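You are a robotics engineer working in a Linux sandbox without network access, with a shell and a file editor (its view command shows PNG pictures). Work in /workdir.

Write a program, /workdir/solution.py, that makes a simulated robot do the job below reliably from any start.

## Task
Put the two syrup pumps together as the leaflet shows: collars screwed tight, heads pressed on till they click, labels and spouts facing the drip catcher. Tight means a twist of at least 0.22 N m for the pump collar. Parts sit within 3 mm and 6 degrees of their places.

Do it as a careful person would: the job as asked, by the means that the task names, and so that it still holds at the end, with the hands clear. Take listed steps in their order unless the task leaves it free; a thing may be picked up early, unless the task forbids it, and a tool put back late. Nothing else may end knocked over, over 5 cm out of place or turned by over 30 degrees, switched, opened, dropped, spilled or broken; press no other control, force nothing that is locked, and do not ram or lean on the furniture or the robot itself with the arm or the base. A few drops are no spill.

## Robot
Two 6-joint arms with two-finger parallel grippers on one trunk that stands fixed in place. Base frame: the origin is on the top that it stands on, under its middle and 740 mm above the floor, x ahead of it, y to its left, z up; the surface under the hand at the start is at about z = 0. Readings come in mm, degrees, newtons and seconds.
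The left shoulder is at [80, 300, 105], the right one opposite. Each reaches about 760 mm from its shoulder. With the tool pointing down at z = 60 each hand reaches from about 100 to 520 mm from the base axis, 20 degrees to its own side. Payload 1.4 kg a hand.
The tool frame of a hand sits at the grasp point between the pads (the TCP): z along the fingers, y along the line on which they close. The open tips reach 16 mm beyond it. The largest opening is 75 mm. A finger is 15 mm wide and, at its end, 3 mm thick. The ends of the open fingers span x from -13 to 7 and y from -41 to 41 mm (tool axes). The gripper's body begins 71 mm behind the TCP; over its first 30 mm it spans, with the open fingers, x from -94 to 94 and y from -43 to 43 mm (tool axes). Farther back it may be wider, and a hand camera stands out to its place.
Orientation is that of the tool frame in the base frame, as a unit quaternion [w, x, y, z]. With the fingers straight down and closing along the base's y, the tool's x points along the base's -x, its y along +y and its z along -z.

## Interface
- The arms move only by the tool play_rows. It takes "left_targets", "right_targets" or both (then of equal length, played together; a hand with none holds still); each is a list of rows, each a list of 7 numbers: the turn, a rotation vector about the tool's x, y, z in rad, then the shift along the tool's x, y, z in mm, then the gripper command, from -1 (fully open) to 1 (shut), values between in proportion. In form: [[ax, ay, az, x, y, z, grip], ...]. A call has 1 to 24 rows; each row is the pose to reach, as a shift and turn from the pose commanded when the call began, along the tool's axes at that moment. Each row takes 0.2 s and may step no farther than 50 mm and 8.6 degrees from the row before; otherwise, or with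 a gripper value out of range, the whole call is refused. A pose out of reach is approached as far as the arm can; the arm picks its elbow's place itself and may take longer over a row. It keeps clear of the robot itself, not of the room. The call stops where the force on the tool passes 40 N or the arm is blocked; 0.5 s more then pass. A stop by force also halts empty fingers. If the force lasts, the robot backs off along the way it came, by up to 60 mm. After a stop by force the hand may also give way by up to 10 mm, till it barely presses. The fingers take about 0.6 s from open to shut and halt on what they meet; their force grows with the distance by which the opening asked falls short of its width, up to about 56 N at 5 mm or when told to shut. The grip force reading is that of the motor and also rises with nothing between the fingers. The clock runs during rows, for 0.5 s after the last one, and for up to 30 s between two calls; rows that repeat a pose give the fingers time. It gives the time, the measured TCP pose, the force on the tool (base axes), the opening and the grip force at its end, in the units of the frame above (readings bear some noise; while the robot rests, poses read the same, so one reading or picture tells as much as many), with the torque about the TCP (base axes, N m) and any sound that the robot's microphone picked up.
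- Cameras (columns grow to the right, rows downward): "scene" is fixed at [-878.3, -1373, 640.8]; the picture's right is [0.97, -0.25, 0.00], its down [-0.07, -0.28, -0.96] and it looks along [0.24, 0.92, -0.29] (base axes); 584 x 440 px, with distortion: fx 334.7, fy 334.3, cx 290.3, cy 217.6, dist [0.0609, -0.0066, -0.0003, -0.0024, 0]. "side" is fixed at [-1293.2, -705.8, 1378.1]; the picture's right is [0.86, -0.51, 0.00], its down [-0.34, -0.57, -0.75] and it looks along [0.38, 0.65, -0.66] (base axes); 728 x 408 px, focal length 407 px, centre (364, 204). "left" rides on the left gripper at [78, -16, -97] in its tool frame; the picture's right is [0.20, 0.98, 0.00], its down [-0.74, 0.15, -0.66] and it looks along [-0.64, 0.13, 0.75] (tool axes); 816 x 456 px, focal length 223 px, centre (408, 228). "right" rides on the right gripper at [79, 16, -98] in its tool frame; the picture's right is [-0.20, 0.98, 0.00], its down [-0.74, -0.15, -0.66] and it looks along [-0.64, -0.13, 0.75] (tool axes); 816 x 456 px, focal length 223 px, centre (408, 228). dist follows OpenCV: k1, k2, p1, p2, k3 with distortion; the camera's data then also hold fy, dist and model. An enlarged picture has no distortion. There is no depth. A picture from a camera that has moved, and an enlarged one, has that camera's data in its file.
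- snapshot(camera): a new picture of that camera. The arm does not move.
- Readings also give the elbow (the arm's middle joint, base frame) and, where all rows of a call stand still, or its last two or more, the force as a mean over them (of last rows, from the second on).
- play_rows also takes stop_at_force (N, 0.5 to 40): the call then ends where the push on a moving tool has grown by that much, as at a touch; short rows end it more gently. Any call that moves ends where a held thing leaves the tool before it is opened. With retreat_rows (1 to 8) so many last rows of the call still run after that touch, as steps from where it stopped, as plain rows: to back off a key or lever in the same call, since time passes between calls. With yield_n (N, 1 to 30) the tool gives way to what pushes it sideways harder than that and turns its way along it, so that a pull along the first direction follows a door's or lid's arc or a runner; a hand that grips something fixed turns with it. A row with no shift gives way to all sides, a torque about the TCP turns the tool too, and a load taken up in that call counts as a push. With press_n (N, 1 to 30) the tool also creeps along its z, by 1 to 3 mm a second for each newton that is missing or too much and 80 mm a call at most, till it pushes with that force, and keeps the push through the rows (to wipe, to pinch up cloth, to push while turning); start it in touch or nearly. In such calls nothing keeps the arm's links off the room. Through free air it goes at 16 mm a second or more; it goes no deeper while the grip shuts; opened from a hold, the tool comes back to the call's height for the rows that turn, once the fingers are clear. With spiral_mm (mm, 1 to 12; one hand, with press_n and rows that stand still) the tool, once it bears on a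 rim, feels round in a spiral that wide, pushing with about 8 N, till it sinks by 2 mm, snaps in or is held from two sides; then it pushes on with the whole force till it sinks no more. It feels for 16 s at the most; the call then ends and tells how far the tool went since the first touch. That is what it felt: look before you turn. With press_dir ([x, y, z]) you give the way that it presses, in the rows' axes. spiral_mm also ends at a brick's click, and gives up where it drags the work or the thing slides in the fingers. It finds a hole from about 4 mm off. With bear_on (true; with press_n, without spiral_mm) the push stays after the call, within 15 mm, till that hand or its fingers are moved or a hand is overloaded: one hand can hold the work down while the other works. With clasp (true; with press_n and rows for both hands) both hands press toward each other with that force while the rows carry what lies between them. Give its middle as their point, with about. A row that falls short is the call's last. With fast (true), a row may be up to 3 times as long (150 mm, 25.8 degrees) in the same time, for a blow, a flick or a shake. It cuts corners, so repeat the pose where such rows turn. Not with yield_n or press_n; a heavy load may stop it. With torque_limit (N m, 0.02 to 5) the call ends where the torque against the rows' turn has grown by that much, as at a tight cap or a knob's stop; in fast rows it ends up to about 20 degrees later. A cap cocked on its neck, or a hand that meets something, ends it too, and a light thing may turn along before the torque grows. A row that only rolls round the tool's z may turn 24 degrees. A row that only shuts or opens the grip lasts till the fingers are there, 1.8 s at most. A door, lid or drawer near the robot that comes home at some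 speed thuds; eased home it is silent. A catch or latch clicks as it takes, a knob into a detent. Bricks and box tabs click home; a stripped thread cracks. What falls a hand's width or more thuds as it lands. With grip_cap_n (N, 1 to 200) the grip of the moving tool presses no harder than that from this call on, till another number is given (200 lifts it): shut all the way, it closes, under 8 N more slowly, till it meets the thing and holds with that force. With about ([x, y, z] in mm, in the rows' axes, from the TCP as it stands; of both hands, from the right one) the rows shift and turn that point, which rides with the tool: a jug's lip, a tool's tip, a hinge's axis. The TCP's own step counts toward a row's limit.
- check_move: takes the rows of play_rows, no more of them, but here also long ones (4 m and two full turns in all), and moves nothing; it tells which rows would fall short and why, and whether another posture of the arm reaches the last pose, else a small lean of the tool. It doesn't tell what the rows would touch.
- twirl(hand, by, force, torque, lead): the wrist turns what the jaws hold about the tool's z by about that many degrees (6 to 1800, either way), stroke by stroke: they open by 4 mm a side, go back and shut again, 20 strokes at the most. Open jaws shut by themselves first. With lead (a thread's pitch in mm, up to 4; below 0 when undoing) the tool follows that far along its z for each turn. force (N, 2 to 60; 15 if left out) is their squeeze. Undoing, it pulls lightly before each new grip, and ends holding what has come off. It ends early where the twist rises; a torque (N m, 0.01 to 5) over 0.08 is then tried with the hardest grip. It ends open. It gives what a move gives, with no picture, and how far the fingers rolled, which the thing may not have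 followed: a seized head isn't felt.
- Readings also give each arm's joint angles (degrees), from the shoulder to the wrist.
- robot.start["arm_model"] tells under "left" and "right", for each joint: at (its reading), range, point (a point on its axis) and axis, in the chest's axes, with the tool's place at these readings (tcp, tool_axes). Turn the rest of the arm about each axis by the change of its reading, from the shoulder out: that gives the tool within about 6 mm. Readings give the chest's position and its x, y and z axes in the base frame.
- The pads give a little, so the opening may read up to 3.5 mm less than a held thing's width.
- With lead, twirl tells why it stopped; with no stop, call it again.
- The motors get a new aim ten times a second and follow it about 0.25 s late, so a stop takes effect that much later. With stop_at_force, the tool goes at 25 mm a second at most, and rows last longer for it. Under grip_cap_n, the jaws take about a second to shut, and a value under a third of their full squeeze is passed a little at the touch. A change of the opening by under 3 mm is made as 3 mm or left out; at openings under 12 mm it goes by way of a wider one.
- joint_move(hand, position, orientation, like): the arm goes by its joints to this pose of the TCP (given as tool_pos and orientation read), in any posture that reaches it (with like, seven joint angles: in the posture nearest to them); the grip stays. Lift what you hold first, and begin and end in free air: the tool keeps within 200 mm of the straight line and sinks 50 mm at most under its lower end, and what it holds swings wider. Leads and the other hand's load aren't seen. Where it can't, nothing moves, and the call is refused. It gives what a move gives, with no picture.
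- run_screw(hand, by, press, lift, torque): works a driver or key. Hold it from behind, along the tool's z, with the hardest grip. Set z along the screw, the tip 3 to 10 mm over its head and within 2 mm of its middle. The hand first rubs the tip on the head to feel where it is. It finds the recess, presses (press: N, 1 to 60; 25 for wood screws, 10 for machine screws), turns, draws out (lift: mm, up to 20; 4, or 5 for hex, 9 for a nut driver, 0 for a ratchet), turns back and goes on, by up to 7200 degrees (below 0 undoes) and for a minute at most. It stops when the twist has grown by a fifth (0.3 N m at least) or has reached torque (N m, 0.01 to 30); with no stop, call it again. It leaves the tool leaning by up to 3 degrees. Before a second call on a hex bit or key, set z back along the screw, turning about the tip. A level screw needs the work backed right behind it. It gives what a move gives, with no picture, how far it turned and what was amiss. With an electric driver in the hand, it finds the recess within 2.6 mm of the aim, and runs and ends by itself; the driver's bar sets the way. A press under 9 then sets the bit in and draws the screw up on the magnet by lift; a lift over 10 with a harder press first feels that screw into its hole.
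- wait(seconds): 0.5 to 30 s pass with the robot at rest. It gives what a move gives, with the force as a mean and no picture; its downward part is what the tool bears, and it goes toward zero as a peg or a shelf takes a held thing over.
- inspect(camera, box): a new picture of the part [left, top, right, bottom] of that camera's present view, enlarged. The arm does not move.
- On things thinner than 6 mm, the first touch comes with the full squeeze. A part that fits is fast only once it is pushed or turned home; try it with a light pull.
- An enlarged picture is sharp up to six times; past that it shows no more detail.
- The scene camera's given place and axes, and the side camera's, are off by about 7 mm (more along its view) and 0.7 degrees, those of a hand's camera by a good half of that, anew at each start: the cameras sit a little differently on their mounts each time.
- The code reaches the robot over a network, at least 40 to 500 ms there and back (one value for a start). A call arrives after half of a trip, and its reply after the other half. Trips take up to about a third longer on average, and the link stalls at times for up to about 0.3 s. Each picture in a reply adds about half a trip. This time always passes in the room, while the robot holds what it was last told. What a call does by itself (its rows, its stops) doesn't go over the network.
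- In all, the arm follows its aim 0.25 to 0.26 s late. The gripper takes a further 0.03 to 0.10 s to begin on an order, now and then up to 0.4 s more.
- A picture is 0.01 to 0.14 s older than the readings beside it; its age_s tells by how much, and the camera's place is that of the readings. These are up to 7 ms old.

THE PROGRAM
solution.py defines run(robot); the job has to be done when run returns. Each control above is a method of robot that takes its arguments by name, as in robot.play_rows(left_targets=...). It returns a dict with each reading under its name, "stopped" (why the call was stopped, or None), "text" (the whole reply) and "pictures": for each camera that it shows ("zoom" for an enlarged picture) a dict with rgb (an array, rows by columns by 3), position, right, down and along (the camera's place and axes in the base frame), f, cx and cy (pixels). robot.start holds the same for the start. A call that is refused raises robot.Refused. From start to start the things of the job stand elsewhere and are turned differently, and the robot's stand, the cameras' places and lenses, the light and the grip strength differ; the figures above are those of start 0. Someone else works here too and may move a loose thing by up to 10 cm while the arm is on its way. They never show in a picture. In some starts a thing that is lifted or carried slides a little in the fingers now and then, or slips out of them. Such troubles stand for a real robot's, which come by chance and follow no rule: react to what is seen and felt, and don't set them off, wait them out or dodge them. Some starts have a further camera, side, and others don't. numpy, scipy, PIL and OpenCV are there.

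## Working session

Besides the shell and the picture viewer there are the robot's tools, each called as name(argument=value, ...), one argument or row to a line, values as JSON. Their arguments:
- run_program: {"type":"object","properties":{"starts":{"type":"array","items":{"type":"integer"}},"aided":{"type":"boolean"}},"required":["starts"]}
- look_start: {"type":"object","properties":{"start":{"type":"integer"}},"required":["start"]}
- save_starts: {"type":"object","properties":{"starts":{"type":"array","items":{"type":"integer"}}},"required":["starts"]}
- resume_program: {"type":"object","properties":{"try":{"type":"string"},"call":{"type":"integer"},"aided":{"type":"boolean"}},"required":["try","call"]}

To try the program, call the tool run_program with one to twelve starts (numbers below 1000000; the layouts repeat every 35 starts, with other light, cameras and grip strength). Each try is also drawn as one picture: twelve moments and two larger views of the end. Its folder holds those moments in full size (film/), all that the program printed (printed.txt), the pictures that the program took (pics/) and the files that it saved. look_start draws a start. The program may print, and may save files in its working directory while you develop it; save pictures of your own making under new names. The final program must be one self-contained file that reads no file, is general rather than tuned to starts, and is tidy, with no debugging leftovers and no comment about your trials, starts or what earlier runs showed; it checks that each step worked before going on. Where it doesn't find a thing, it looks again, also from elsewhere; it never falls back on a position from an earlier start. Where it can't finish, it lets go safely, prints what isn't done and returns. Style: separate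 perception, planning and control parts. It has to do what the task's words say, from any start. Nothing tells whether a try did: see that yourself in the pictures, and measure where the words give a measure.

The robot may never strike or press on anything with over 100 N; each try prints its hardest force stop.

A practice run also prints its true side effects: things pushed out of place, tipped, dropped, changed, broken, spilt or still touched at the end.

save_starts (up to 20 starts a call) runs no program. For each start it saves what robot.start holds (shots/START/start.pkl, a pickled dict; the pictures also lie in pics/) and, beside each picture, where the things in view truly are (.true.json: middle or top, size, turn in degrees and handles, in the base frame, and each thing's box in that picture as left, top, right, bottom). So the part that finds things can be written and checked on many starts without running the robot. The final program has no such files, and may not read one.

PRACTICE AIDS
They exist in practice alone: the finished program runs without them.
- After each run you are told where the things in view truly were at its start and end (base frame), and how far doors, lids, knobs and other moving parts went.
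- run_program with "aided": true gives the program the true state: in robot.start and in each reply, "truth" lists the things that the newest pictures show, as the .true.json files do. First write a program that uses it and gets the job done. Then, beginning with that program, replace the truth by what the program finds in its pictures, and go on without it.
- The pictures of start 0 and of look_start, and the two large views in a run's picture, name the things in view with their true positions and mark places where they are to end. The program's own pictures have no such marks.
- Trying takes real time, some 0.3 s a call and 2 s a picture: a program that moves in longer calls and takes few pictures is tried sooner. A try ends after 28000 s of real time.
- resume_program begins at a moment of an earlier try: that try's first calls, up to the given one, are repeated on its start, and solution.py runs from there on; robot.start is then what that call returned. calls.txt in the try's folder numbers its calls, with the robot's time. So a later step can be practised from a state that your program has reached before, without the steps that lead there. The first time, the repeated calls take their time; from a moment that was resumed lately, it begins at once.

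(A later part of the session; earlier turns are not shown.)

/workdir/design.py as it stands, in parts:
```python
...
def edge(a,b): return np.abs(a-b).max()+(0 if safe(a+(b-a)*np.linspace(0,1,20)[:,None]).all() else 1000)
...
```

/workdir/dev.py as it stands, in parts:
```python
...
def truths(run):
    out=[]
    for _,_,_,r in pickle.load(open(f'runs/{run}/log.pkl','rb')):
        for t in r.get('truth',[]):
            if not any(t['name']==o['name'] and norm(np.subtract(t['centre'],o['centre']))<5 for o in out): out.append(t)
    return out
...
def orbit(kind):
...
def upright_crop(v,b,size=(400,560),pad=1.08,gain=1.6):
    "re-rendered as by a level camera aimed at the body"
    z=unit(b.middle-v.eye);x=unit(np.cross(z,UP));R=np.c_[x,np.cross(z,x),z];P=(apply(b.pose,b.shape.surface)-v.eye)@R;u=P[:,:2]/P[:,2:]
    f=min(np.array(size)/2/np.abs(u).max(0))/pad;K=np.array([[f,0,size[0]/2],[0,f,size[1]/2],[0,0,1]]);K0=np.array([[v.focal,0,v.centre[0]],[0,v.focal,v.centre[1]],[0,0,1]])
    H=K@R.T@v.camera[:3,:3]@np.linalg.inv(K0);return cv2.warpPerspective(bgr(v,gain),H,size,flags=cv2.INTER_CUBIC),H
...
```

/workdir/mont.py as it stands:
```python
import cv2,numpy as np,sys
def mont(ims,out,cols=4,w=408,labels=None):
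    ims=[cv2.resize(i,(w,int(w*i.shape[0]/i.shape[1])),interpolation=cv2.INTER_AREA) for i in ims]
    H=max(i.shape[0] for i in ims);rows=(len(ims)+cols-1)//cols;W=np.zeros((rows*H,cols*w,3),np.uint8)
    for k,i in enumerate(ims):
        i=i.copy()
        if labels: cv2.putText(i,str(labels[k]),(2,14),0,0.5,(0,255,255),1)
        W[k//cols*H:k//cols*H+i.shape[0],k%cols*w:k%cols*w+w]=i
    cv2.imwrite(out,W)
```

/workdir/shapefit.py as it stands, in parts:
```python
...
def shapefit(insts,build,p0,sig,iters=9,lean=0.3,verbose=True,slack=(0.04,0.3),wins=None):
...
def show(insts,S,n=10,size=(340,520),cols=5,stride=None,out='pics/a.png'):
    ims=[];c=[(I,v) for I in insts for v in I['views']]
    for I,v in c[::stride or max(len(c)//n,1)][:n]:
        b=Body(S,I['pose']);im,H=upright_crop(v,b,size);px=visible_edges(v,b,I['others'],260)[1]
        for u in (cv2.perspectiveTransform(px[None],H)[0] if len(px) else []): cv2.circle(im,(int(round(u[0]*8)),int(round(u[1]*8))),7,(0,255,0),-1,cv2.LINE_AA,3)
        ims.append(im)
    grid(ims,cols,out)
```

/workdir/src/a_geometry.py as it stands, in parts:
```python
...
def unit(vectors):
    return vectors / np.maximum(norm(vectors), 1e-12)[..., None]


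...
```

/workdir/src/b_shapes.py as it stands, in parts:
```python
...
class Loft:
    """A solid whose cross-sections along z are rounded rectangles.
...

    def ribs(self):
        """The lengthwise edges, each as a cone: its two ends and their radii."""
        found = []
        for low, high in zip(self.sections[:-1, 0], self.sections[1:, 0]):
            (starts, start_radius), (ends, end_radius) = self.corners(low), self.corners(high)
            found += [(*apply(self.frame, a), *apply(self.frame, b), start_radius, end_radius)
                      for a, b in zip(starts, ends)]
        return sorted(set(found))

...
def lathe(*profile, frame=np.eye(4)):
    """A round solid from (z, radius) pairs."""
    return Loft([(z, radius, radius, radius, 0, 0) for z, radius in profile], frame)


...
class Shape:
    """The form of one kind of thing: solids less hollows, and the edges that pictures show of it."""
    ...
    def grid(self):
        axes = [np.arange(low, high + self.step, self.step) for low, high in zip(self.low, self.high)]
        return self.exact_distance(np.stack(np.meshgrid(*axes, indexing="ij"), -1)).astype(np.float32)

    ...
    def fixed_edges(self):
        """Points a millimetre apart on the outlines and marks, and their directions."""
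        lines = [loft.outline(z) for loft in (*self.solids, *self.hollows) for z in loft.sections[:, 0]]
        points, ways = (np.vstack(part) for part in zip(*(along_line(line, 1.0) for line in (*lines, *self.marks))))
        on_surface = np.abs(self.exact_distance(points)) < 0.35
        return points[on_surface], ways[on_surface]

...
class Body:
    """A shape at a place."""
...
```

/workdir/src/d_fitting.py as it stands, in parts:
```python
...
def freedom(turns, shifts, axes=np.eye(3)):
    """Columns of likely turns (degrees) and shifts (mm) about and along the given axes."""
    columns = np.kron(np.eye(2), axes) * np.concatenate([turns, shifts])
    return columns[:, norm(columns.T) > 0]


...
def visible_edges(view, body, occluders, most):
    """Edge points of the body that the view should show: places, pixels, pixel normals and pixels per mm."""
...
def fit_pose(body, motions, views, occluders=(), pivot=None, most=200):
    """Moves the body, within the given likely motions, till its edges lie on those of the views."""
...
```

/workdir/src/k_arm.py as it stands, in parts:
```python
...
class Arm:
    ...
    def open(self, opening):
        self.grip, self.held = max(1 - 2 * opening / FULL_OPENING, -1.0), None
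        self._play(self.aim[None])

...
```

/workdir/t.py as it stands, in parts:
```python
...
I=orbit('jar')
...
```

```bash
cd /workdir && cat dev.py devlog.py shapefit.py exp4.py exp5.py mock.py calls.py show.py; ls runs
```

```text
import glob,pickle,sys,os,time,json
for _f in sorted(glob.glob('/workdir/src/[a-z]_*.py')): exec(compile(open(_f).read(),_f,'exec'))
np.set_printoptions(precision=2,suppress=True,linewidth=170)
from mont import mont
def unquat(q): return Rotation.from_quat([q[1],q[2],q[3],q[0]]).as_matrix()
def old_views(run):
    L=pickle.load(open(f'runs/{run}/log.pkl','rb'));V=[];play={h:0 for h in HANDS};last={h:0.4 for h in HANDS}
    for e in L:
        if e['kind']=='play':
            h=e['hand'];q=e['r'][h+'_joint angles'][0];play[h]=np.clip(play[h]-(q-last[h])/0.1,-1,1);last[h]=q;continue
        h=e['hand'];p=list(e['r']['pics'].values())[0]
        T=pose(Rotation.from_matrix(np.c_[p['right'],p['down'],p['along']]).as_matrix(),p['position'])
        v=View(h,cv2.imread(f"runs/{run}/im{e['n']:04d}.png")[...,::-1].copy(),p['f'],np.array([p['cx'],p['cy']])-0.5,joint_angles(h,T@inverse(CAMERA_MOUNT[h])),play[h],75.,T)
        v.n=e['n'];v.kind=e['kind'];V.append(v)
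    return V
def cal_views(run):
    D,M=pickle.load(open(f'pics/cal_{run}.pkl','rb'));V=[]
    for d in D:
        v=View(d['hand'],d['rgb'],d['focal'],d['centre'],d['joints'],d['play'],75.,d['camera']);v.mount=ArmModel(v.hand,M[v.hand]).mount();v.n=d['n'];v.kind=d['kind'];v.good=d['good'];V.append(v)
    return V
def truth0(run):
    L=pickle.load(open(f'runs/{run}/log.pkl','rb'));out={}
    for e in L:
        for t in e['r'].get('truth',[]): out[(t['name'],tuple(t['centre']))]=t
    return list(out.values())
def rectify(v,O,ex,ey,xr,yr,s=8,grid=10,gain=1.6):
    X,Y=np.meshgrid(np.arange(xr[0],xr[1],1/s),np.arange(yr[1],yr[0],-1/s));P=np.array(O)+X[...,None]*ex+Y[...,None]*ey
    uv,_=v.project(P);im=cv2.convertScaleAbs(cv2.remap(v.rgb,uv.astype('f4'),None,cv2.INTER_CUBIC)[...,::-1].copy(),alpha=gain)
    for x in range(int(np.ceil(xr[0]/grid))*grid,int(xr[1]),grid):
        for y in range(int(np.ceil(yr[0]/grid))*grid,int(yr[1])+1,grid): cv2.circle(im,(int((x-xr[0])*s),int((yr[1]-y)*s)),1,(0,255,0) if x and y else (0,0,255),-1)
    return im
def best_views(V,X,n=6,rad=0,key=None):
    c=[]
    for v in V:
        uv,d=v.project(np.array(X,float));r=rad*v.focal/max(d,1)
        if v.kind=='zoom' and v.good and v.inside(uv,d,r+2): c.append((key(v) if key else -v.focal/d,v))
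    return [v for _,v in sorted(c,key=lambda a:a[0])[:n]]
def draw(im,v,body,col=(0,255,0),others=(),sp=1,rad=0):
    eye=v.camera[:3,3];P,_=body.shape.edges(apply(inverse(body.pose),eye),sp);P=apply(body.pose,P)
    h=body.hides(P,eye,-0.35)
    for o in others: h|=o.hides(P,eye,0)
    uv,d=v.project(P[~h])
    for u in uv[v.inside(uv,d)]:
        if rad: cv2.circle(im,(int(round(u[0])),int(round(u[1]))),rad,col,-1)
        else: im[int(round(u[1])),int(round(u[0]))]=col
    return im
def bgr(v,gain=1.4): return cv2.convertScaleAbs(v.rgb[...,::-1].copy(),alpha=gain)
KIND={'syrup stand':'stand','drip catcher':'catcher','brown sugar jar':'brown jar','honey jar':'honey jar','pump barrel':'barrel','pump spring':'spring','pump plunger':'plunger','pump collar':'collar','pump head':'head','parts drainer':'drainer'}
def truth_body(t):
    k=KIND.get(t['name'])
    if k is None: return None,None
    S=SHAPES[k];R=turn(2,t['yaw'])@turn(0,t['tilt'])
    return k,Body(S,pose(R,np.array(t['centre'])-R@S.middle))
def crop(im,v,b,pad=1.15,size=300):
    uv,d=v.project(apply(b.pose,b.shape.surface));lo,hi=uv.min(0),uv.max(0);c=(lo+hi)/2;r=max((hi-lo).max()/2*pad,12)
    s=size/2/r;Mx=np.array([[s,0,size/2-c[0]*s],[0,s,size/2-c[1]*s]]);return Mx
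def overlay(v,b,others=(),size=300,gain=1.5,pad=1.15):
    Mx=crop(None,v,b,pad,size);im=cv2.warpAffine(bgr(v,gain),Mx,(size,size),flags=cv2.INTER_CUBIC)
    P,px,_,_=visible_edges(v,b,others,250)
    for u in px@Mx[:,:2].T+Mx[:,2]:
        if 0<=u[0]<size-1 and 0<=u[1]<size-1: im[int(round(u[1])),int(round(u[0]))]=(0,255,0)
    return im
def survey_views(run):
    V=[]
    for n,h,f,c,q,play,qo in pickle.load(open(f'runs/{run}/survey.pkl','rb')):
        m=ArmModel(h);v=View(h,cv2.imread(f'runs/{run}/im{n:04d}{h}.png')[...,::-1].copy(),f,c,q,play,75.,m.camera(q,play),m.mount());v.qo=qo;V.append(v)
    return V
def calibrated(run,redo=False):
    V=survey_views(run);p=f'pics/cal_{run}.pkl'
    if redo or not os.path.exists(p):
        c=Calibration();t=time.time()
        for v in V: c.add(v)
        r=c.solve();print(run,'miss %.2f'%r,len(c.pairs),sum(len(x[2]) for x in c.pairs),'%.1fs'%(time.time()-t));pickle.dump(([v.camera for v in V],{h:c.models[h].values for h in HANDS}),open(p,'wb'))
    C,M=pickle.load(open(p,'rb'));M={h:ArmModel(h,M[h]) for h in HANDS}
    for v,c in zip(V,C):
        v.camera=c;v.mount=M[v.hand].mount();o=OTHER[v.hand]
        v.robot=ROBOT_BASE+link_bodies(v.hand,v.joints)+arm_bodies(o,v.qo,M[o].tool(v.qo),75)
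    return V,M
def truths(run):
    out=[]
    for _,_,_,r in pickle.load(open(f'runs/{run}/log.pkl','rb')):
        for t in r.get('truth',[]):
            if not any(t['name']==o['name'] and norm(np.subtract(t['centre'],o['centre']))<5 for o in out): out.append(t)
    return out
RUNS=[f'008_start{s}' for s in (0,1,4,5,8,9,13,17)]
def aligned_truth(run):
    p=f'pics/al_{run}.pkl'
    if not os.path.exists(p):
        V,M=calibrated(run);B=[truth_body(t) for t in truths(run)];B=[(k,b) for k,b in B if k];a=[];c=[]
        for k,b in B:
            if k in('collar','head','catcher'):
                f=fit_pose(b,freedom([.3,.3,2],[8,8,2]),V);a.append(b.middle);c.append(apply(f.pose,b.shape.middle))
        a,c=np.array(a),np.array(c);a0,c0=a.mean(0),c.mean(0);u,w=(a-a0)[:,:2],(c-c0)[:,:2]
        R=turn(2,np.degrees(np.arctan2((u[:,0]*w[:,1]-u[:,1]*w[:,0]).sum(),(u*w).sum())));G=pose(R,c0-R@a0);print(run,'rigid residual',np.abs(apply(G,a)-c).max(0))
        pickle.dump((G,[(k,G@b.pose) for k,b in B]),open(p,'wb'))
    G,L=pickle.load(open(p,'rb'));return G,[(k,Body(SHAPES[k],T)) for k,T in L]
def load_scene(run):
    T,H=pickle.load(open(f'pics/scene_{run}.pkl','rb'));S=Scene();S.things=[Thing(SHAPES[k],p,k) for k,p in T];S.clutter=Body(Relief(H,2*CELL),shift(*WORK_AREA[0]));return S
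_ls=load_scene
def load_scene(run):
    S=_ls(run);p=np.array([t.middle[:2] for t in S.things if t.kind in HOLDS]);S.extent=np.array([[120,p[:,1].min()],[520,p[:,1].max()]]);return S
def load_fits(run):
    F=pickle.load(open(f'runs/{run}/fits.pkl','rb'))
    for f in F:
        f['V']=[]
        for d in f['views']:
            g=glob.glob(f"runs/{run}/im{d['n']:04d}*.png");g=[x for x in g if 'zoom' in x or d['hand'] in x][0]
            f['V'].append(lambda d=d,g=g:View(d['hand'],cv2.imread(g)[...,::-1].copy(),d['focal'],d['centre'],d['joints'],d['play'],d['opening'],d['camera'],d['mount']))
    return F
def fit_image(f,k=0,pose_=None,gain=1.5):
    v=f['V'][k]();b=Body(SHAPES[f['kind']],f['pose'] if pose_ is None else pose_);im=bgr(v,gain)
    P,px,_,_=visible_edges(v,b,[Body(SHAPES[k],p) for k,p in f['others'] if norm(p[:3,3]-b.pose[:3,3])<300],400)
    for u in px: cv2.circle(im,(int(round(u[0]*8)),int(round(u[1]*8))),9,(0,255,0),-1,cv2.LINE_AA,3)
    return im
def sheet(ims,cols=2,w=680,out='pics/a.png'):
    ims=[cv2.resize(i,(w,int(w*456/816)),interpolation=cv2.INTER_AREA) for i in ims];ims+=[ims[0]*0]*(-len(ims)%cols)
    cv2.imwrite(out,np.vstack([np.hstack(ims[i:i+cols]) for i in range(0,len(ims),cols)]))
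def view_of(run,d):
    g=[x for x in glob.glob(f"runs/{run}/im{d['n']:04d}*.png") if 'zoom' in x or d['hand'] in x][0]
    v=View(d['hand'],cv2.imread(g)[...,::-1].copy(),d['focal'],d['centre'],d['joints'],d['play'],d['opening'],d['camera'],d['mount']);v.n=d['n'];return v
def orbit(kind):
    out=[]
    for run in('013_start0','013_start9','013_start13'):
        st=pickle.load(open(f'runs/{run}/state_survey.pkl','rb'));O,_=pickle.load(open(f'runs/{run}/orbit.pkl','rb'))
        for i,(k,T,_) in enumerate(st['things']):
            if kind in k:
                vs=[view_of(run,z) for j,w,z in O if j==i];others=[Body(SHAPES[k2],T2) for j,(k2,T2,_) in enumerate(st['things']) if j!=i and norm(T2[:3,3]-T[:3,3])<330]
                if len(vs)>2: out.append(dict(run=run,kind=k,pose=T,views=vs,others=others))
    return out
def upright_crop(v,b,size=(400,560),pad=1.08,gain=1.6):
    "re-rendered as by a level camera aimed at the body"
    z=unit(b.middle-v.eye);x=unit(np.cross(z,UP));R=np.c_[x,np.cross(z,x),z];P=(apply(b.pose,b.shape.surface)-v.eye)@R;u=P[:,:2]/P[:,2:]
    f=min(np.array(size)/2/np.abs(u).max(0))/pad;K=np.array([[f,0,size[0]/2],[0,f,size[1]/2],[0,0,1]]);K0=np.array([[v.focal,0,v.centre[0]],[0,v.focal,v.centre[1]],[0,0,1]])
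    H=K@R.T@v.camera[:3,:3]@np.linalg.inv(K0);return cv2.warpPerspective(bgr(v,gain),H,size,flags=cv2.INTER_CUBIC),H
def grid(ims,cols,out='pics/a.png'):
    ims=list(ims)+[ims[0]*0]*(-len(ims)%cols);cv2.imwrite(out,np.vstack([np.hstack(ims[i:i+cols]) for i in range(0,len(ims),cols)]))

# ---------------------------------------------------------------- dev only
import pickle as _pk, time as _tm, traceback as _tb, base64 as _b64
np.set_printoptions(precision=1,suppress=True,linewidth=170)
_R=[None];_N=[]
class Logged:
    def __init__(s,robot,n=0):
        s._r=robot;s.start=robot.start;s.Refused=robot.Refused;s.log=[];s.n=n;s._rec('start',{},robot.start);_R[0]=s
    def _rec(s,name,kw,r):
        d={k:v for k,v in r.items() if k!='pictures'};d['pictures']={}
        for c,p in r.get('pictures',{}).items():
            d['pictures'][c]={k:v for k,v in p.items() if k!='rgb'}
            cv2.imwrite(f'im{s.n:04d}{c}.png',p['rgb'][...,::-1])
        s.log.append((s.n,name,kw,d));s.n+=1;s.last=r
        for l in r.get('text','').split('\n'):
            if any(w in l.lower() for w in('sound','click','thud','crack','heard','microphone')): note('SOUND '+l[:150])
    def __getattr__(s,name):
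        def call(**kw):
            r=getattr(s._r,name)(**kw);s._rec(name,kw,r);return r
        return call
    def save(s): _pk.dump(s.log,open('log.pkl','wb'));_pk.dump(_N,open('fits.pkl','wb'))
def _vd(v):
    n=[e[0] for e in _R[0].log if e[3]['pictures']][-1] if not hasattr(v,'n') else v.n
    return dict(n=n,hand=v.hand,focal=v.focal,centre=v.centre,joints=v.joints,play=v.play,opening=v.opening,camera=v.camera,mount=v.mount)
_view=Arm.view
def _numbered(self,box=None):
    v=_view(self,box);v.n=_R[0].n-1;return v
Arm.view=_numbered
def note(text,thing=None,fit=None,views=(),others=(),axes=None):
    R=_R[0]
    if R is None: return
    if fit is not None:
        d=difference(pose(fit.pose[:3,:3],apply(fit.pose,thing.shape.middle)),pose(thing.pose[:3,:3],thing.middle))
        if axes is not None: d=np.r_[d[:3]@axes[:3,:3],d[3:]@axes[:3,:3]]
        _N.append(dict(text=text,kind=thing.kind,before=thing.pose.copy(),pose=fit.pose,support=fit.support,views=[_vd(v) for v in views],others=[(o.kind,o.pose.copy()) for o in others if hasattr(o,'kind')]))
        text='#%d %s %s s%.2f n%d d%s at %s'%(len(_N)-1,text,thing.kind,fit.support,fit.seen,d,fit.pose[:3,3])
    open('notes.txt','a').write('%d t%.0f %s\n'%(R.n-1,R.log[-1][3].get('time',0),text))
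def checkpoint(rig,name,extra=None):
    S=rig.scene
    st=dict(n=_R[0].n-1,models={h:m.values for h,m in rig.models.items()},things=[(t.kind,t.pose,t.fitted) for t in S.things],heights=np.int8(S.clutter.shape.heights),extent=S.extent,
        arms={h:dict(grip=a.grip,play=a.play,aim=a.aim,lead=a.lead,load=a.load,held=S.things.index(a.held) if a.held else None) for h,a in rig.arms.items()},extra=extra,name=name)
    _pk.dump(st,open(f'state_{name}.pkl','wb'));note('CHECKPOINT '+name);_R[0].save()
def restore(rig,st):
    S=rig.scene
    for h,v in st['models'].items(): rig.models[h].values=v
    S.things=[Thing(SHAPES[k],p,k,f) for k,p,f in st['things']];S.clutter=Body(Relief(np.float64(st['heights']),2*CELL),shift(*WORK_AREA[0]));S.extent=st['extent']
    for h,d in st['arms'].items():
        a=rig.arms[h];a.grip,a.play,a.aim,a.lead,a.load=d['grip'],d['play'],d['aim'],d['lead'],d['load'];a.held=None if d['held'] is None else S.things[d['held']]
def truth_of(name):
    return [t for t in _R[0].last.get('truth',[]) if name in t['name']]
exec(open('dev.py').read())
from scipy.spatial import cKDTree
def shapefit(insts,build,p0,sig,iters=9,lean=0.3,verbose=True,slack=(0.04,0.3),wins=None):
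    names=list(p0);p=np.array([p0[k] for k in names],float);pr=p.copy();sg=np.array([sig.get(k,1.0) for k in names]);n=len(p)
    for I in insts:
        I.setdefault('s',np.zeros((len(I['views']),3)))
        I.setdefault('cams',[v.camera.copy() for v in I['views']])
    for it in range(iters):
        S=build(**dict(zip(names,p)));SP=[build(**dict(zip(names,p+0.1*e))) for e in np.eye(n)]
        win=(wins or [2.0,1.5,1.0,0.7,0.5,0.4,0.3,0.3,0.25,0.25,0.25,0.25])[it];Hs=np.diag(sg**-2.);gs=(pr-p)/sg**2;keep=[];res=[]
        for I in insts:
            nv=len(I['views']);m=n+6+3*nv;H=np.zeros((m,m));g=np.zeros(m);b=Body(S,I['pose']);piv=b.middle
            for k,v in enumerate(I['views']):
                P,px,ac,sc=visible_edges(v,b,I['others'],500)
                if len(P)<10: continue
                step=max(0.5,win*np.median(sc)/6);off,st=edges_across(v,px,ac,step);w=st*np.exp(-0.5*(off/(win*sc[:,None]))**2);j=w.argmax(1);r=np.arange(len(P));o=off[r,j]/sc;w=w[r,j]**2/0.15**2/max(len(P)/60,1)
                res.append(np.c_[o,w]);rate=lambda D:((v.project(P+0.01*D)[0]-px)*ac).sum(1)/0.01/sc
                J=np.zeros((len(P),m));eye=apply(inverse(b.pose),v.eye);Pl=apply(inverse(b.pose),P)
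                E0,W0=S.edges(eye,1);w0=W0[cKDTree(E0).query(Pl)[1]];f=lambda W:np.einsum('ni,nj->nij',W,W).reshape(-1,9)*2
                for i,s2 in enumerate(SP):
                    E,W=s2.edges(eye,1);d,ix=cKDTree(np.c_[E,f(W)]).query(np.c_[Pl,f(w0)]);d0,i0=cKDTree(np.c_[E0,f(W0)]).query(np.c_[Pl,f(w0)])
                    perp=lambda D,W:D-W*(D*W).sum(1,keepdims=True);D=(perp(E[ix]-Pl,W[ix])-perp(E0[i0]-Pl,W0[i0]))/0.1;D[norm(D)>2.5]=0;J[:,i]=rate(D@b.pose[:3,:3].T)
                for a in range(3):
                    e=np.eye(3)[a];J[:,n+a]=rate(np.cross(np.radians(e),P-piv));J[:,n+3+a]=rate(e+0*P);J[:,n+6+3*k+a]=-J[:,n+3+a]
                H+=J.T@(J*w[:,None]);g+=J.T@(o*w)
            pri=np.r_[np.zeros(n),[1/0.5**2]*3,[1/3**2]*3,[1/slack[1]**2]*(3*nv)];H+=np.diag(pri);g[n+6:]-=I['s'].ravel()/slack[1]**2
            A=np.linalg.inv(H[n:,n:]);Hs+=H[:n,:n]-H[:n,n:]@A@H[n:,:n];gs+=g[:n]-H[:n,n:]@A@g[n:];keep.append((A,H[n:,:n],g[n:],piv))
        dp=np.linalg.solve(Hs+np.eye(n)*1,gs);p+=dp
        for I,(A,B,g,piv) in zip(insts,keep):
            x=A@(g-B@dp);I['pose']=displaced(I['pose'],piv,x[:6]);I['s']+=x[6:].reshape(-1,3)
            for v,c,s in zip(I['views'],I['cams'],I['s']): v.camera=moved(c,s)
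    res=np.vstack(res);sd=np.sqrt(np.diag(np.linalg.inv(Hs)))
    print(' '.join(f'{k}={a:.2f}±{s:.2f}' for k,a,s in zip(names,p,sd)),'| rms %.3f W %.0f slack %.2f'%(np.sqrt(np.average(res[:,0]**2,weights=res[:,1])),res[:,1].sum()/44,np.vstack([I['s'] for I in insts]).std()),'z',np.array([I['pose'][2,3] for I in insts]),'lean',np.array([lean_of(I['pose']) for I in insts]))
    return build(**dict(zip(names,p)))
def show(insts,S,n=10,size=(340,520),cols=5,stride=None,out='pics/a.png'):
    ims=[];c=[(I,v) for I in insts for v in I['views']]
    for I,v in c[::stride or max(len(c)//n,1)][:n]:
        b=Body(S,I['pose']);im,H=upright_crop(v,b,size);px=visible_edges(v,b,I['others'],260)[1]
        for u in (cv2.perspectiveTransform(px[None],H)[0] if len(px) else []): cv2.circle(im,(int(round(u[0]*8)),int(round(u[1]*8))),7,(0,255,0),-1,cv2.LINE_AA,3)
        ims.append(im)
    grid(ims,cols,out)
def label_turn(votes):
    scores=np.minimum(votes[:,0],1.5)*(votes[:,1]/(votes[:,0]+1e-6)-0.45);o=np.argsort(-scores)
    return o[0],scores[o[0]]-scores[o[1]]
def nearest(rig,kind,goal): return min([t for t in rig.scene.of(kind) if not t.fitted],key=lambda t:norm(t.middle-goal[:3,3]))
def level(f): return upright(*f[:3,3],yaw_of(f))
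def put(rig,kind,seat,offset,entry,drop,rise,spare=SPARE_OPENING):
    g0=level(seat.pose@offset);thing=nearest(rig,kind,g0)
    arm,goal=bring(rig,thing,Place(g0,drop,rise,True,spare));spin=inverse(g0)@goal
    for z in (rise,entry+4):
        arm.settle(moved(goal,(0,0,z))@inverse(arm.load),1.0)
        rig.view(arm)
        rig.measure_held(arm)
        rig.measure(arm,seat,1.5,0.8,0.3 if seat.kind!='plunger' else 2.0)
        goal=level(seat.pose@offset)@spin
    arm.settle(moved(goal,(0,0,entry+3))@inverse(arm.load),0.5,60)
    h=thing.pose[2,3]-goal[2,3];note('over %s %s'%(kind,difference(thing.pose,goal)))
    gone=arm.lower(h-drop+(3 if drop==0 else 0),steered=5,step=4.0)
    note('lowered %s %s F %s'%(kind,difference(thing.pose,goal),arm.force))
    rig.view(arm);rig.measure_held(arm)
    let_go(arm,spare);thing.pose=goal;thing.fitted=True;rig.view(arm)
    return arm,thing
def run(robot):
    R=Logged(robot);rig=Rig(R);S=rig.scene
    try:
        rig.survey()
        for jar in S.of(*JARS):
            k,m=label_turn(label_votes(jar,rig.calibration.views,S.others(jar)));jar.pose=jar.pose@pose(turn(2,90*k));note('label %d %.2f'%(k,m))
        checkpoint(rig,'survey');stand=S.of('stand')[0]
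        arm,c=put(rig,'catcher',stand,shift(0,TRAY_Y-19,TRAY_RIM),0,0,25,9)
        c.pose=c.pose@shift(z=-3);rig.measure(arm,c,2,3,5);checkpoint(rig,'catcher')
        seats=[]
        for k,x in zip(JARS,(-SOCKET_X,SOCKET_X)):
            arm,t=put(rig,k,stand,shift(x,SOCKET_Y,STAND_FLOOR),40,0,55);rig.measure(arm,t,2,2);seats.append(t)
        checkpoint(rig,'jars');jars=list(seats)
        for i in (0,1):
            arm,t=put(rig,'barrel',seats[i],shift(z=16),118,6,130);rig.measure(arm,t,1,2);seats[i]=t
        checkpoint(rig,'barrels')
        for i in (0,1):
            arm,t=put(rig,'spring',seats[i],shift(z=65),68,56,80);S.things.remove(t)
        checkpoint(rig,'springs')
        for i in (0,1):
            arm,t=put(rig,'plunger',seats[i],shift(z=95),38,0,50);rig.measure(arm,t,1,8,2);seats[i]=t
        checkpoint(rig,'plungers')
    except Exception as e:
        note(_tb.format_exc());print(repr(e)[:200])
    finally: R.save()
def run(robot):
    R=Logged(robot);rig=Rig(R);S=rig.scene;out=[]
    try:
        rig.survey();checkpoint(rig,'survey')
        for hand in HANDS:
            arm=rig.free_arm(hand)
            for t in S.things:
                if t.kind in('leaflet','drainer') or (t.middle[1]-S.of('stand')[0].middle[1]*0.3)*SIDE[hand]<0: continue
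                for k,az in enumerate(range(0,360,60)):
                    d=130+1.2*t.shape.radius
                    c=viewpoints(rig.space(arm),arm.joints,t.middle,S.others(t),turn(2,az)[:,0],d,(8,30) if k%2 else (25,65))
                    if not c: continue
                    try: rig.travel(arm,c[0][1])
                    except Setback as e: note(str(e));continue
                    R.wait(seconds=0.5);w=rig.view(arm);z=rig.close_up(arm,[t],4);out.append((S.things.index(t),_vd(w),_vd(z)))
    except Exception as e:
        note(_tb.format_exc());print(repr(e)[:200])
    finally: R.save();_pk.dump((out,[_vd(v) for v in rig.calibration.views]),open('orbit.pkl','wb'))
"""usage: mock.py run  -- runs solution.py against an ideal robot with a cached scene (no pictures)"""
import sys,os,pickle,time,numpy as np
run_name=sys.argv[1]
D={};exec(open('dev.py').read(),D)
V,M=D['calibrated'](run_name);SC=D['load_scene'](run_name);start=pickle.load(open(f'runs/{run_name}/log.pkl','rb'))[0][3]
G={'__name__':'solution'};import types;mod=types.ModuleType('solution');sys.modules['solution']=mod;G=mod.__dict__
exec(compile(open('solution.py').read(),'solution.py','exec'),G);globals().update({k:v for k,v in G.items() if not k.startswith('__')})
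os.makedirs(f'/tmp/mock/{run_name}',exist_ok=True);os.chdir(f'/tmp/mock/{run_name}');os.system('rm -f *')
class Robot:
    class Refused(Exception): pass
    def __init__(s):
        s.T={h:pose(D['unquat'](start[h+'_orientation']),start[h+'_tool_pos']) for h in HANDS};s.o={h:75. for h in HANDS};s.t=0;s.calls=0;s.start=s.reply()
    def reply(s):
        r=dict(stopped=None,text='',time=s.t,pictures={})
        for h in HANDS:
            q=Rotation.from_matrix(s.T[h][:3,:3]).as_quat();r.update({h+'_orientation':q[[3,0,1,2]],h+'_tool_pos':s.T[h][:3,3],h+'_opening':s.o[h],h+'_wrist_force':[0,0,0],h+'_wrist_torque':[0,0,0]})
        return r
    def play_rows(s,**kw):
        for h in HANDS:
            if h+'_targets' in kw:
                rows=np.array(kw[h+'_targets']);assert 1<=len(rows)<=24 and np.isfinite(rows).all()
                P=np.concatenate([[s.T[h]],s.T[h]@small_motion(np.c_[np.degrees(rows[:,:3]),rows[:,3:6]])]);d=difference(P[1:],P[:-1])
                assert norm(d[:,:3]).max()<8.6 and norm(d[:,3:]).max()<50
                s.T[h]=P[-1];s.t+=0.2*len(rows)+0.9;s.calls+=1
                s.o[h]=(1-rows[-1,6])*37.5 if rows[-1,6]<1 else (s.o[h]-16 if 'grip_cap_n' in kw else s.o[h])
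        return s.reply()
    def snapshot(s,camera,key=None):
        C=s.T[camera]@CAMERA_MOUNT[camera];r=s.reply();s.t+=2
        r['pictures'][key or camera]=dict(rgb=np.zeros((4,4,3),np.uint8),right=C[:3,0],down=C[:3,1],along=C[:3,2],position=C[:3,3],f=223,cx=408,cy=228);return r
    def wait(s,seconds): s.t+=seconds;return s.reply()
    def inspect(s,camera,box): return s.snapshot(camera,'zoom')
G['fit_pose']=lambda body,*a,**k:Fit(body.pose,0.9,100)
def stock(self,views):
    self.things=[Thing(SHAPES[t.kind],t.pose,t.kind) for t in SC.things];self.clutter=Body(Relief(SC.clutter.shape.heights,2*CELL),SC.clutter.pose);self.extent=SC.extent
def solve(self):
    for h in HANDS: self.models[h].values=M[h].values
    return 0.3
G['Scene'].take_stock=stock;G['Calibration'].add=lambda s,v:None;G['Calibration'].solve=solve
G['label_votes']=lambda *a:np.array([[1,1],[1,0],[1,0],[1,0.]])
r=Robot();t=time.time();G['run'](r);print(run_name,'sim %.0f s, %d calls, cpu %.0f s'%(r.t,r.calls,time.time()-t))
# calls.py run a b : per call: commanded step (base axes), reading step, force
exec(open('dev.py').read());np.set_printoptions(precision=1)
L=pickle.load(open(f'runs/{sys.argv[1]}/log.pkl','rb'));rd=lambda r,h:pose(unquat(r[h+'_orientation']),r[h+'_tool_pos'])
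cmd={h:rd(L[0][3],h) for h in HANDS};R=[tuple(map(int,a.split('-'))) for a in sys.argv[2:]];last=dict(cmd)
for n,name,kw,r in L[1:]:
    for h in HANDS:
        if h+'_targets' in kw:
            row=np.array(kw[h+'_targets'][-1]);c0=cmd[h];cmd[h]=cmd[h]@small_motion(np.r_[np.degrees(row[:3]),row[3:6]]);T=rd(r,h)
            if any(a<=n<=b for a,b in R):
                lag=difference(cmd[h],T)
                print(n,h[0],len(kw[h+'_targets']),'cmd',difference(cmd[h],c0)[3:],'got',difference(T,last[h])[3:],'lag',lag[3:],'%.1f'%norm(lag[:3]),'F',np.array(r[h+'_wrist_force']),'Tz %.2f'%r[h+'_wrist_torque'][2],'o',r[h+'_opening'],(r['stopped'] or '')[:60],'|'.join(l for l in r['text'].split('\n') if not l.startswith(('left_','right_','chest','time','left j','right j')))[:200])
            last[h]=T
            if r['stopped']: cmd[h]=T
# show.py run item...   item: #fit or picture number ; options w= c=
exec(open('dev.py').read())
run=sys.argv[1];o=dict(w=560,c=3);ims=[];F=None
for a in sys.argv[2:]:
    if '=' in a: o[a[0]]=int(a[2:]);continue
    r=run
    if ':' in a: r,a=a.split(':');F=None
    if a[0]=='f': F=F or load_fits(r);im=fit_image(F[int(a[1:])])
    else: im=cv2.convertScaleAbs(cv2.imread(sorted(glob.glob(f'runs/{r}/im{int(a):04d}*.png'))[-1]),alpha=1.5)
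    cv2.putText(im,a,(8,30),0,1,(0,0,255),2);ims.append(im)
    if r!=run: F=None
sheet(ims,o['c'],o['w'])
002_start1
003_start1
004_start1
005_start1
006_start1
006_start6
007_start1
007_start6
008_start0
008_start1
008_start13
008_start17
008_start4
008_start5
008_start8
008_start9
009_start0
009_start35
010_start0
010_start1
010_start17
010_start5
011_start0
012_start0
013_start0
013_start13
013_start9
```

```bash
cd /workdir && cat t.py; echo ------; cat t2.py; python3 - <<'P'
exec(open('dev.py').read())
for k in ('jar','stand','catcher','barrel','spring','plunger','collar','head'):
    o=orbit(k);print(k,[(I['run'][4:],len(I['views'])) for I in o])
import json
for t in truths('008_start0'): print({k:t[k] for k in t if k not in('box',)})
P
```

```text
exec(open('shapefit.py').read())
I=orbit('jar')
def jar(w,r,cz,cw,z1,z2,w2,r2,rn,top,ri):
    return Shape([Loft([(0,w-cw,w-cw,r-cw,0,0),(cz,w,w,r,0,0),(z1,w,w,r,0,0),(z2,w2,w2,r2,0,0)]),lathe((z2-1,rn),(top,rn))],[lathe((5,11.5),(top-2.5,11.5),(top,ri),(top+9,ri))])
S=shapefit(I,jar,dict(w=28,r=8,cz=1.5,cw=1.5,z1=112,z2=119,w2=25.6,r2=6,rn=16.1,top=134,ri=13.6),dict(r=3,z1=3,z2=3,r2=3),iters=11)
show(I,S)
------
exec(open('dev.py').read())
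ims=[]
for run in RUNS:
    S=load_scene(run);im=cv2.applyColorMap(np.uint8((S.clutter.shape.heights+1)*4),cv2.COLORMAP_JET).repeat(3,0).repeat(3,1)
    for t in S.things:
        for p in apply(t.pose,t.shape.surface):
            c=((p[:2]-WORK_AREA[0])/2).astype(int)
            if (c>=0).all() and (c<im.shape[:2]).all(): im[c[0],c[1]]=255
    ims.append(im[::-1,::-1].copy())
mont(ims,'pics/a.png',2,810,RUNS)
jar [('start0', 6), ('start0', 4), ('start9', 6), ('start9', 5), ('start13', 6), ('start13', 6)]
stand [('start0', 5), ('start9', 5), ('start13', 5)]
catcher [('start0', 5), ('start9', 6), ('start13', 5)]
barrel [('start0', 5), ('start0', 5), ('start9', 6), ('start9', 5), ('start13', 4), ('start13', 6)]
spring [('start0', 4), ('start0', 5), ('start9', 6), ('start9', 6), ('start13', 6), ('start13', 6)]
plunger [('start0', 6), ('start0', 6), ('start9', 6), ('start9', 6), ('start13', 6), ('start13', 6)]
collar [('start0', 5), ('start0', 5), ('start9', 6), ('start9', 6), ('start13', 6), ('start13', 6)]
head [('start0', 5), ('start0', 6), ('start9', 6), ('start9', 5), ('start13', 6), ('start13', 6)]
{'name': 'syrup stand', 'centre': [319.0, 16.0, 24.0], 'size': [176.0, 132.0, 48.0], 'yaw': -95.0, 'tilt': 0, 'foot_top_z': [0.0, 48.0]}
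{'name': 'drip catcher', 'centre': [195.0, 30.0, 9.0], 'size': [160.0, 54.0, 17.0], 'yaw': -90.0, 'tilt': 0, 'foot_top_z': [0.0, 17.0]}
{'name': 'brown sugar jar', 'centre': [358.0, 180.0, 67.0], 'size': [56.0, 56.0, 134.0], 'yaw': 85.0, 'tilt': 0, 'foot_top_z': [0.0, 134.0]}
{'name': 'pump barrel', 'centre': [145.0, 167.0, 11.0], 'size': [32.0, 32.0, 133.0], 'yaw': -90.0, 'tilt': 85, 'foot_top_z': [-14.0, 36.0]}
{'name': 'pump spring', 'centre': [339.0, 267.0, 15.0], 'size': [14.0, 14.0, 30.0], 'yaw': 7.0, 'tilt': 0, 'foot_top_z': [0.0, 30.0]}
{'name': 'honey jar', 'centre': [545.0, -31.0, 67.0], 'size': [56.0, 56.0, 134.0], 'yaw': -38.0, 'tilt': 0, 'foot_top_z': [0.0, 134.0]}
{'name': 'pump barrel', 'centre': [187.0, -313.0, 11.0], 'size': [32.0, 32.0, 133.0], 'yaw': 109.0, 'tilt': 85, 'foot_top_z': [-14.0, 36.0]}
{'name': 'pump plunger', 'centre': [290.0, -187.0, 46.0], 'size': [16.0, 16.0, 75.0], 'yaw': -83.0, 'tilt': 0, 'foot_top_z': [8.0, 83.0]}
{'name': 'pump collar', 'centre': [30.0, 138.0, 16.0], 'size': [42.0, 42.0, 31.0], 'yaw': 128.0, 'tilt': 0, 'foot_top_z': [0.0, 31.0]}
{'name': 'pump head', 'centre': [270.0, 194.0, 14.0], 'size': [28.0, 72.0, 27.0], 'yaw': -111.0, 'tilt': 0, 'foot_top_z': [0.0, 27.0]}
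{'name': 'pump collar', 'centre': [127.0, 34.0, 16.0], 'size': [42.0, 42.0, 31.0], 'yaw': -169.0, 'tilt': 0, 'foot_top_z': [0.0, 31.0]}
{'name': 'pump head', 'centre': [404.0, -179.0, 14.0], 'size': [28.0, 72.0, 27.0], 'yaw': 84.0, 'tilt': 0, 'foot_top_z': [0.0, 27.0]}
{'name': 'leaflet', 'centre': [532.0, 250.0, 133.0], 'size': [420.0, 193.0, 265.0], 'yaw': -89.0, 'tilt': 0, 'foot_top_z': [0.0, 265.0]}
{'name': 'parts drainer', 'centre': [294.0, -215.0, 24.0], 'size': [220.0, 60.0, 48.0], 'yaw': -83.0, 'tilt': 0, 'foot_top_z': [0.0, 48.0]}
{'name': 'parts drainer', 'centre': [235.0, 313.0, 24.0], 'size': [220.0, 60.0, 48.0], 'yaw': -84.0, 'tilt': 0, 'foot_top_z': [0.0, 48.0]}
{'name': 'rice box cover', 'centre': [363.0, -500.0, 18.0], 'size': [245.0, 170.0, 35.0], 'yaw': -90.0, 'tilt': 0, 'foot_top_z': [0.0, 35.0]}
{'name': 'long divider', 'centre': [231.0, -500.0, 24.0], 'size': [235.0, 3.0, 36.0], 'yaw': -90.0, 'tilt': 0, 'foot_top_z': [6.0, 42.0]}
{'name': 'short divider', 'centre': [195.0, -500.0, 24.0], 'size': [160.0, 3.0, 36.0], 'yaw': -90.0, 'tilt': 0, 'foot_top_z': [6.0, 42.0]}
{'name': 'pump spring', 'centre': [83.0, -58.0, 15.0], 'size': [14.0, 14.0, 30.0], 'yaw': -111.0, 'tilt': 0, 'foot_top_z': [0.0, 30.0]}
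{'name': 'pump plunger', 'centre': [238.0, 285.0, 46.0], 'size': [16.0, 16.0, 75.0], 'yaw': -84.0, 'tilt': 0, 'foot_top_z': [8.0, 83.0]}
{'name': 'divider stand', 'centre': [195.0, -500.0, 9.0], 'size': [120.0, 100.0, 18.0], 'yaw': -90.0, 'tilt': 0, 'foot_top_z': [0.0, 18.0]}
{'name': 'short divider', 'centre': [159.0, -500.0, 24.0], 'size': [160.0, 3.0, 36.0], 'yaw': -90.0, 'tilt': 0, 'foot_top_z': [6.0, 42.0]}
```

```bash
cd /workdir && export OMP_NUM_THREADS=1 && cat > t.py <<'P'
exec(open('shapefit.py').read())
I=orbit('jar')
def jar(w,r,cz,cw,z1,z2,w2,r2,rn,top,ri):
    return Shape([Loft([(0,w-cw,w-cw,r-cw,0,0),(cz,w,w,r,0,0),(z1,w,w,r,0,0),(z2,w2,w2,r2,0,0)]),lathe((z2-1,rn),(top,rn))],[lathe((5,11.5),(top-2.5,11.5),(top,ri),(top+9,ri))])
p0=dict(w=28,r=9.3,cz=1.5,cw=1.5,z1=112.5,z2=119,w2=25.6,r2=9,rn=16.3,top=134,ri=13.7)
S0=jar(**p0)
for i in I:
    for k in range(2):
        f=fit_pose(Body(S0,i['pose']),freedom([.3,.3,2],[2,2,3]),i['views'],i['others']);i['pose']=f.pose
    print('%.2f'%f.support,end=' ')
S=shapefit(I,jar,p0,dict(r=3,z1=3,z2=3,r2=3),iters=9,wins=[1,.7,.5,.4,.3,.3,.25,.25,.25])
pickle.dump([i['pose'] for i in I],open('pics/jarposes.pkl','wb'))
show(I,S,n=8,size=(400,600),cols=4)
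P
time python3 t.py
```

```text
0.43 0.47 0.43 0.58 0.48 0.55 w=27.94±0.02 r=9.31±0.07 cz=0.40±0.08 cw=0.30±0.05 z1=111.54±0.11 z2=117.75±0.08 w2=25.62±0.02 r2=9.22±0.13 rn=16.31±0.02 top=132.86±0.08 ri=13.76±0.02 | rms 0.117 W 869 slack 0.41 z [ 4.03 -2.09  6.12  5.62  2.06 -0.2 ] lean [0.18 0.29 0.06 0.05 0.13 0.03]
real	0m16.789s
user	0m16.436s
sys	0m0.412s
```

View /workdir/pics/a.png

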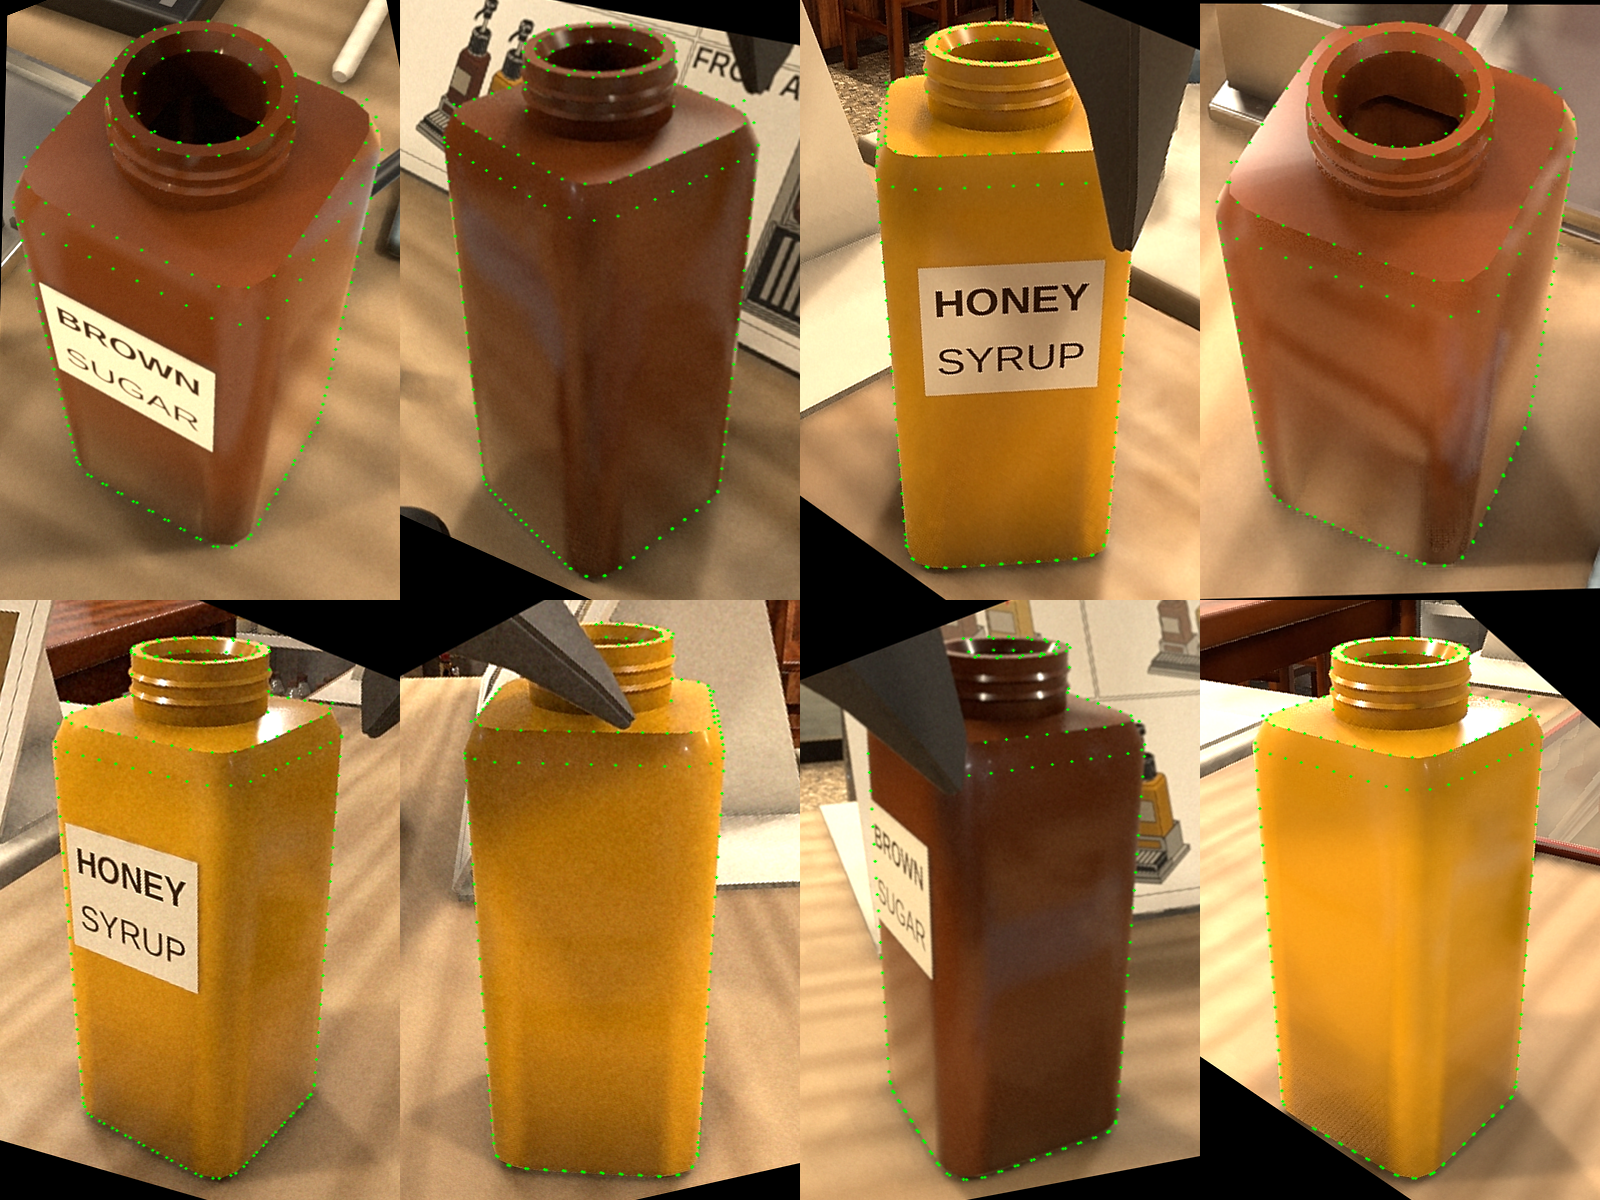

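```bash
cd /workdir && export OMP_NUM_THREADS=1 && python3 - <<'P'
s=open('src/b_shapes.py').read()
s=s.replace('''    def ribs(self):
        """The lengthwise''','''    def creases(self):
        """The heights at which the outline is a sharp edge."""
        steps = np.diff(self.sections[:, :3], axis=0)
        slopes = np.degrees(np.arctan2(steps[:, 1:], steps[:, :1]))
        return self.sections[np.r_[True, np.abs(np.diff(slopes, axis=0)).max(1) > 30, True], 0]

    def ribs(self):
        """The lengthwise''')
s=s.replace("for loft in (*self.solids, *self.hollows) for z in loft.sections[:, 0]]","for loft in (*self.solids, *self.hollows) for z in loft.creases()]")
open('src/b_shapes.py','w').write(s)
P
cat > t.py <<'P'
exec(open('shapefit.py').read())
I=orbit('jar')
def jar(w,r,z1,z2,w2,r2,z3,rn,top,ri,zi,rb):
    return Shape([Loft([(1,w,w,r,0,0),(z1,w,w,r,0,0),(z2,w2,w2,r2,0,0),(z3,rn,rn,rn,0,0)]),lathe((z3,rn),(top,rn))],[lathe((5,rb),(zi,rb),(top,ri),(top+9,ri))])
p0=dict(w=28,r=9.3,z1=112.5,z2=118.8,w2=25.6,r2=9.2,z3=120.5,rn=16.3,top=134,ri=13.7,zi=131,rb=12)
S0=jar(**p0)
for i in I:
    for k in range(2):
        f=fit_pose(Body(S0,i['pose']),freedom([.3,.3,2],[2,2,3]),i['views'],i['others']);i['pose']=f.pose
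    print('%.2f'%f.support,end=' ')
S=shapefit(I,jar,p0,dict(r=3,z1=3,z2=3,r2=3,z3=2),iters=9,wins=[1,.7,.5,.4,.3,.3,.25,.25,.25])
ims=[]
for i in I[::2]+I[1::2]:
    v=sorted(i['views'],key=lambda v:-unit(v.eye-i['pose'][:3,3])[2])[len(ims)%2];b=Body(S,i['pose']);im,H=upright_crop(v,Body(Shape([lathe((112,24),(134,24))]),b.pose),(520,440));px=visible_edges(v,b,i['others'],360)[1]
    for u in cv2.perspectiveTransform(px[None],H)[0]: cv2.circle(im,(int(round(u[0]*8)),int(round(u[1]*8))),9,(0,255,0),-1,cv2.LINE_AA,3)
    ims.append(im)
grid(ims,3)
P
time python3 t.py
```

```text
0.44 0.48 0.44 0.56 0.46 0.56 w=27.85±0.02 r=8.87±0.08 z1=109.82±0.26 z2=118.73±0.02 w2=25.60±0.02 r2=9.25±0.10 z3=119.69±0.02 rn=16.28±0.01 top=133.82±0.02 ri=13.74±0.02 zi=130.77±0.04 rb=12.00±1.00 | rms 0.112 W 977 slack 0.38 z [ 3.05 -3.09  5.25  4.69  1.13 -1.18] lean [0.25 0.24 0.18 0.12 0.09 0.05]
real	0m20.776s
user	0m20.325s
sys	0m0.455s
```

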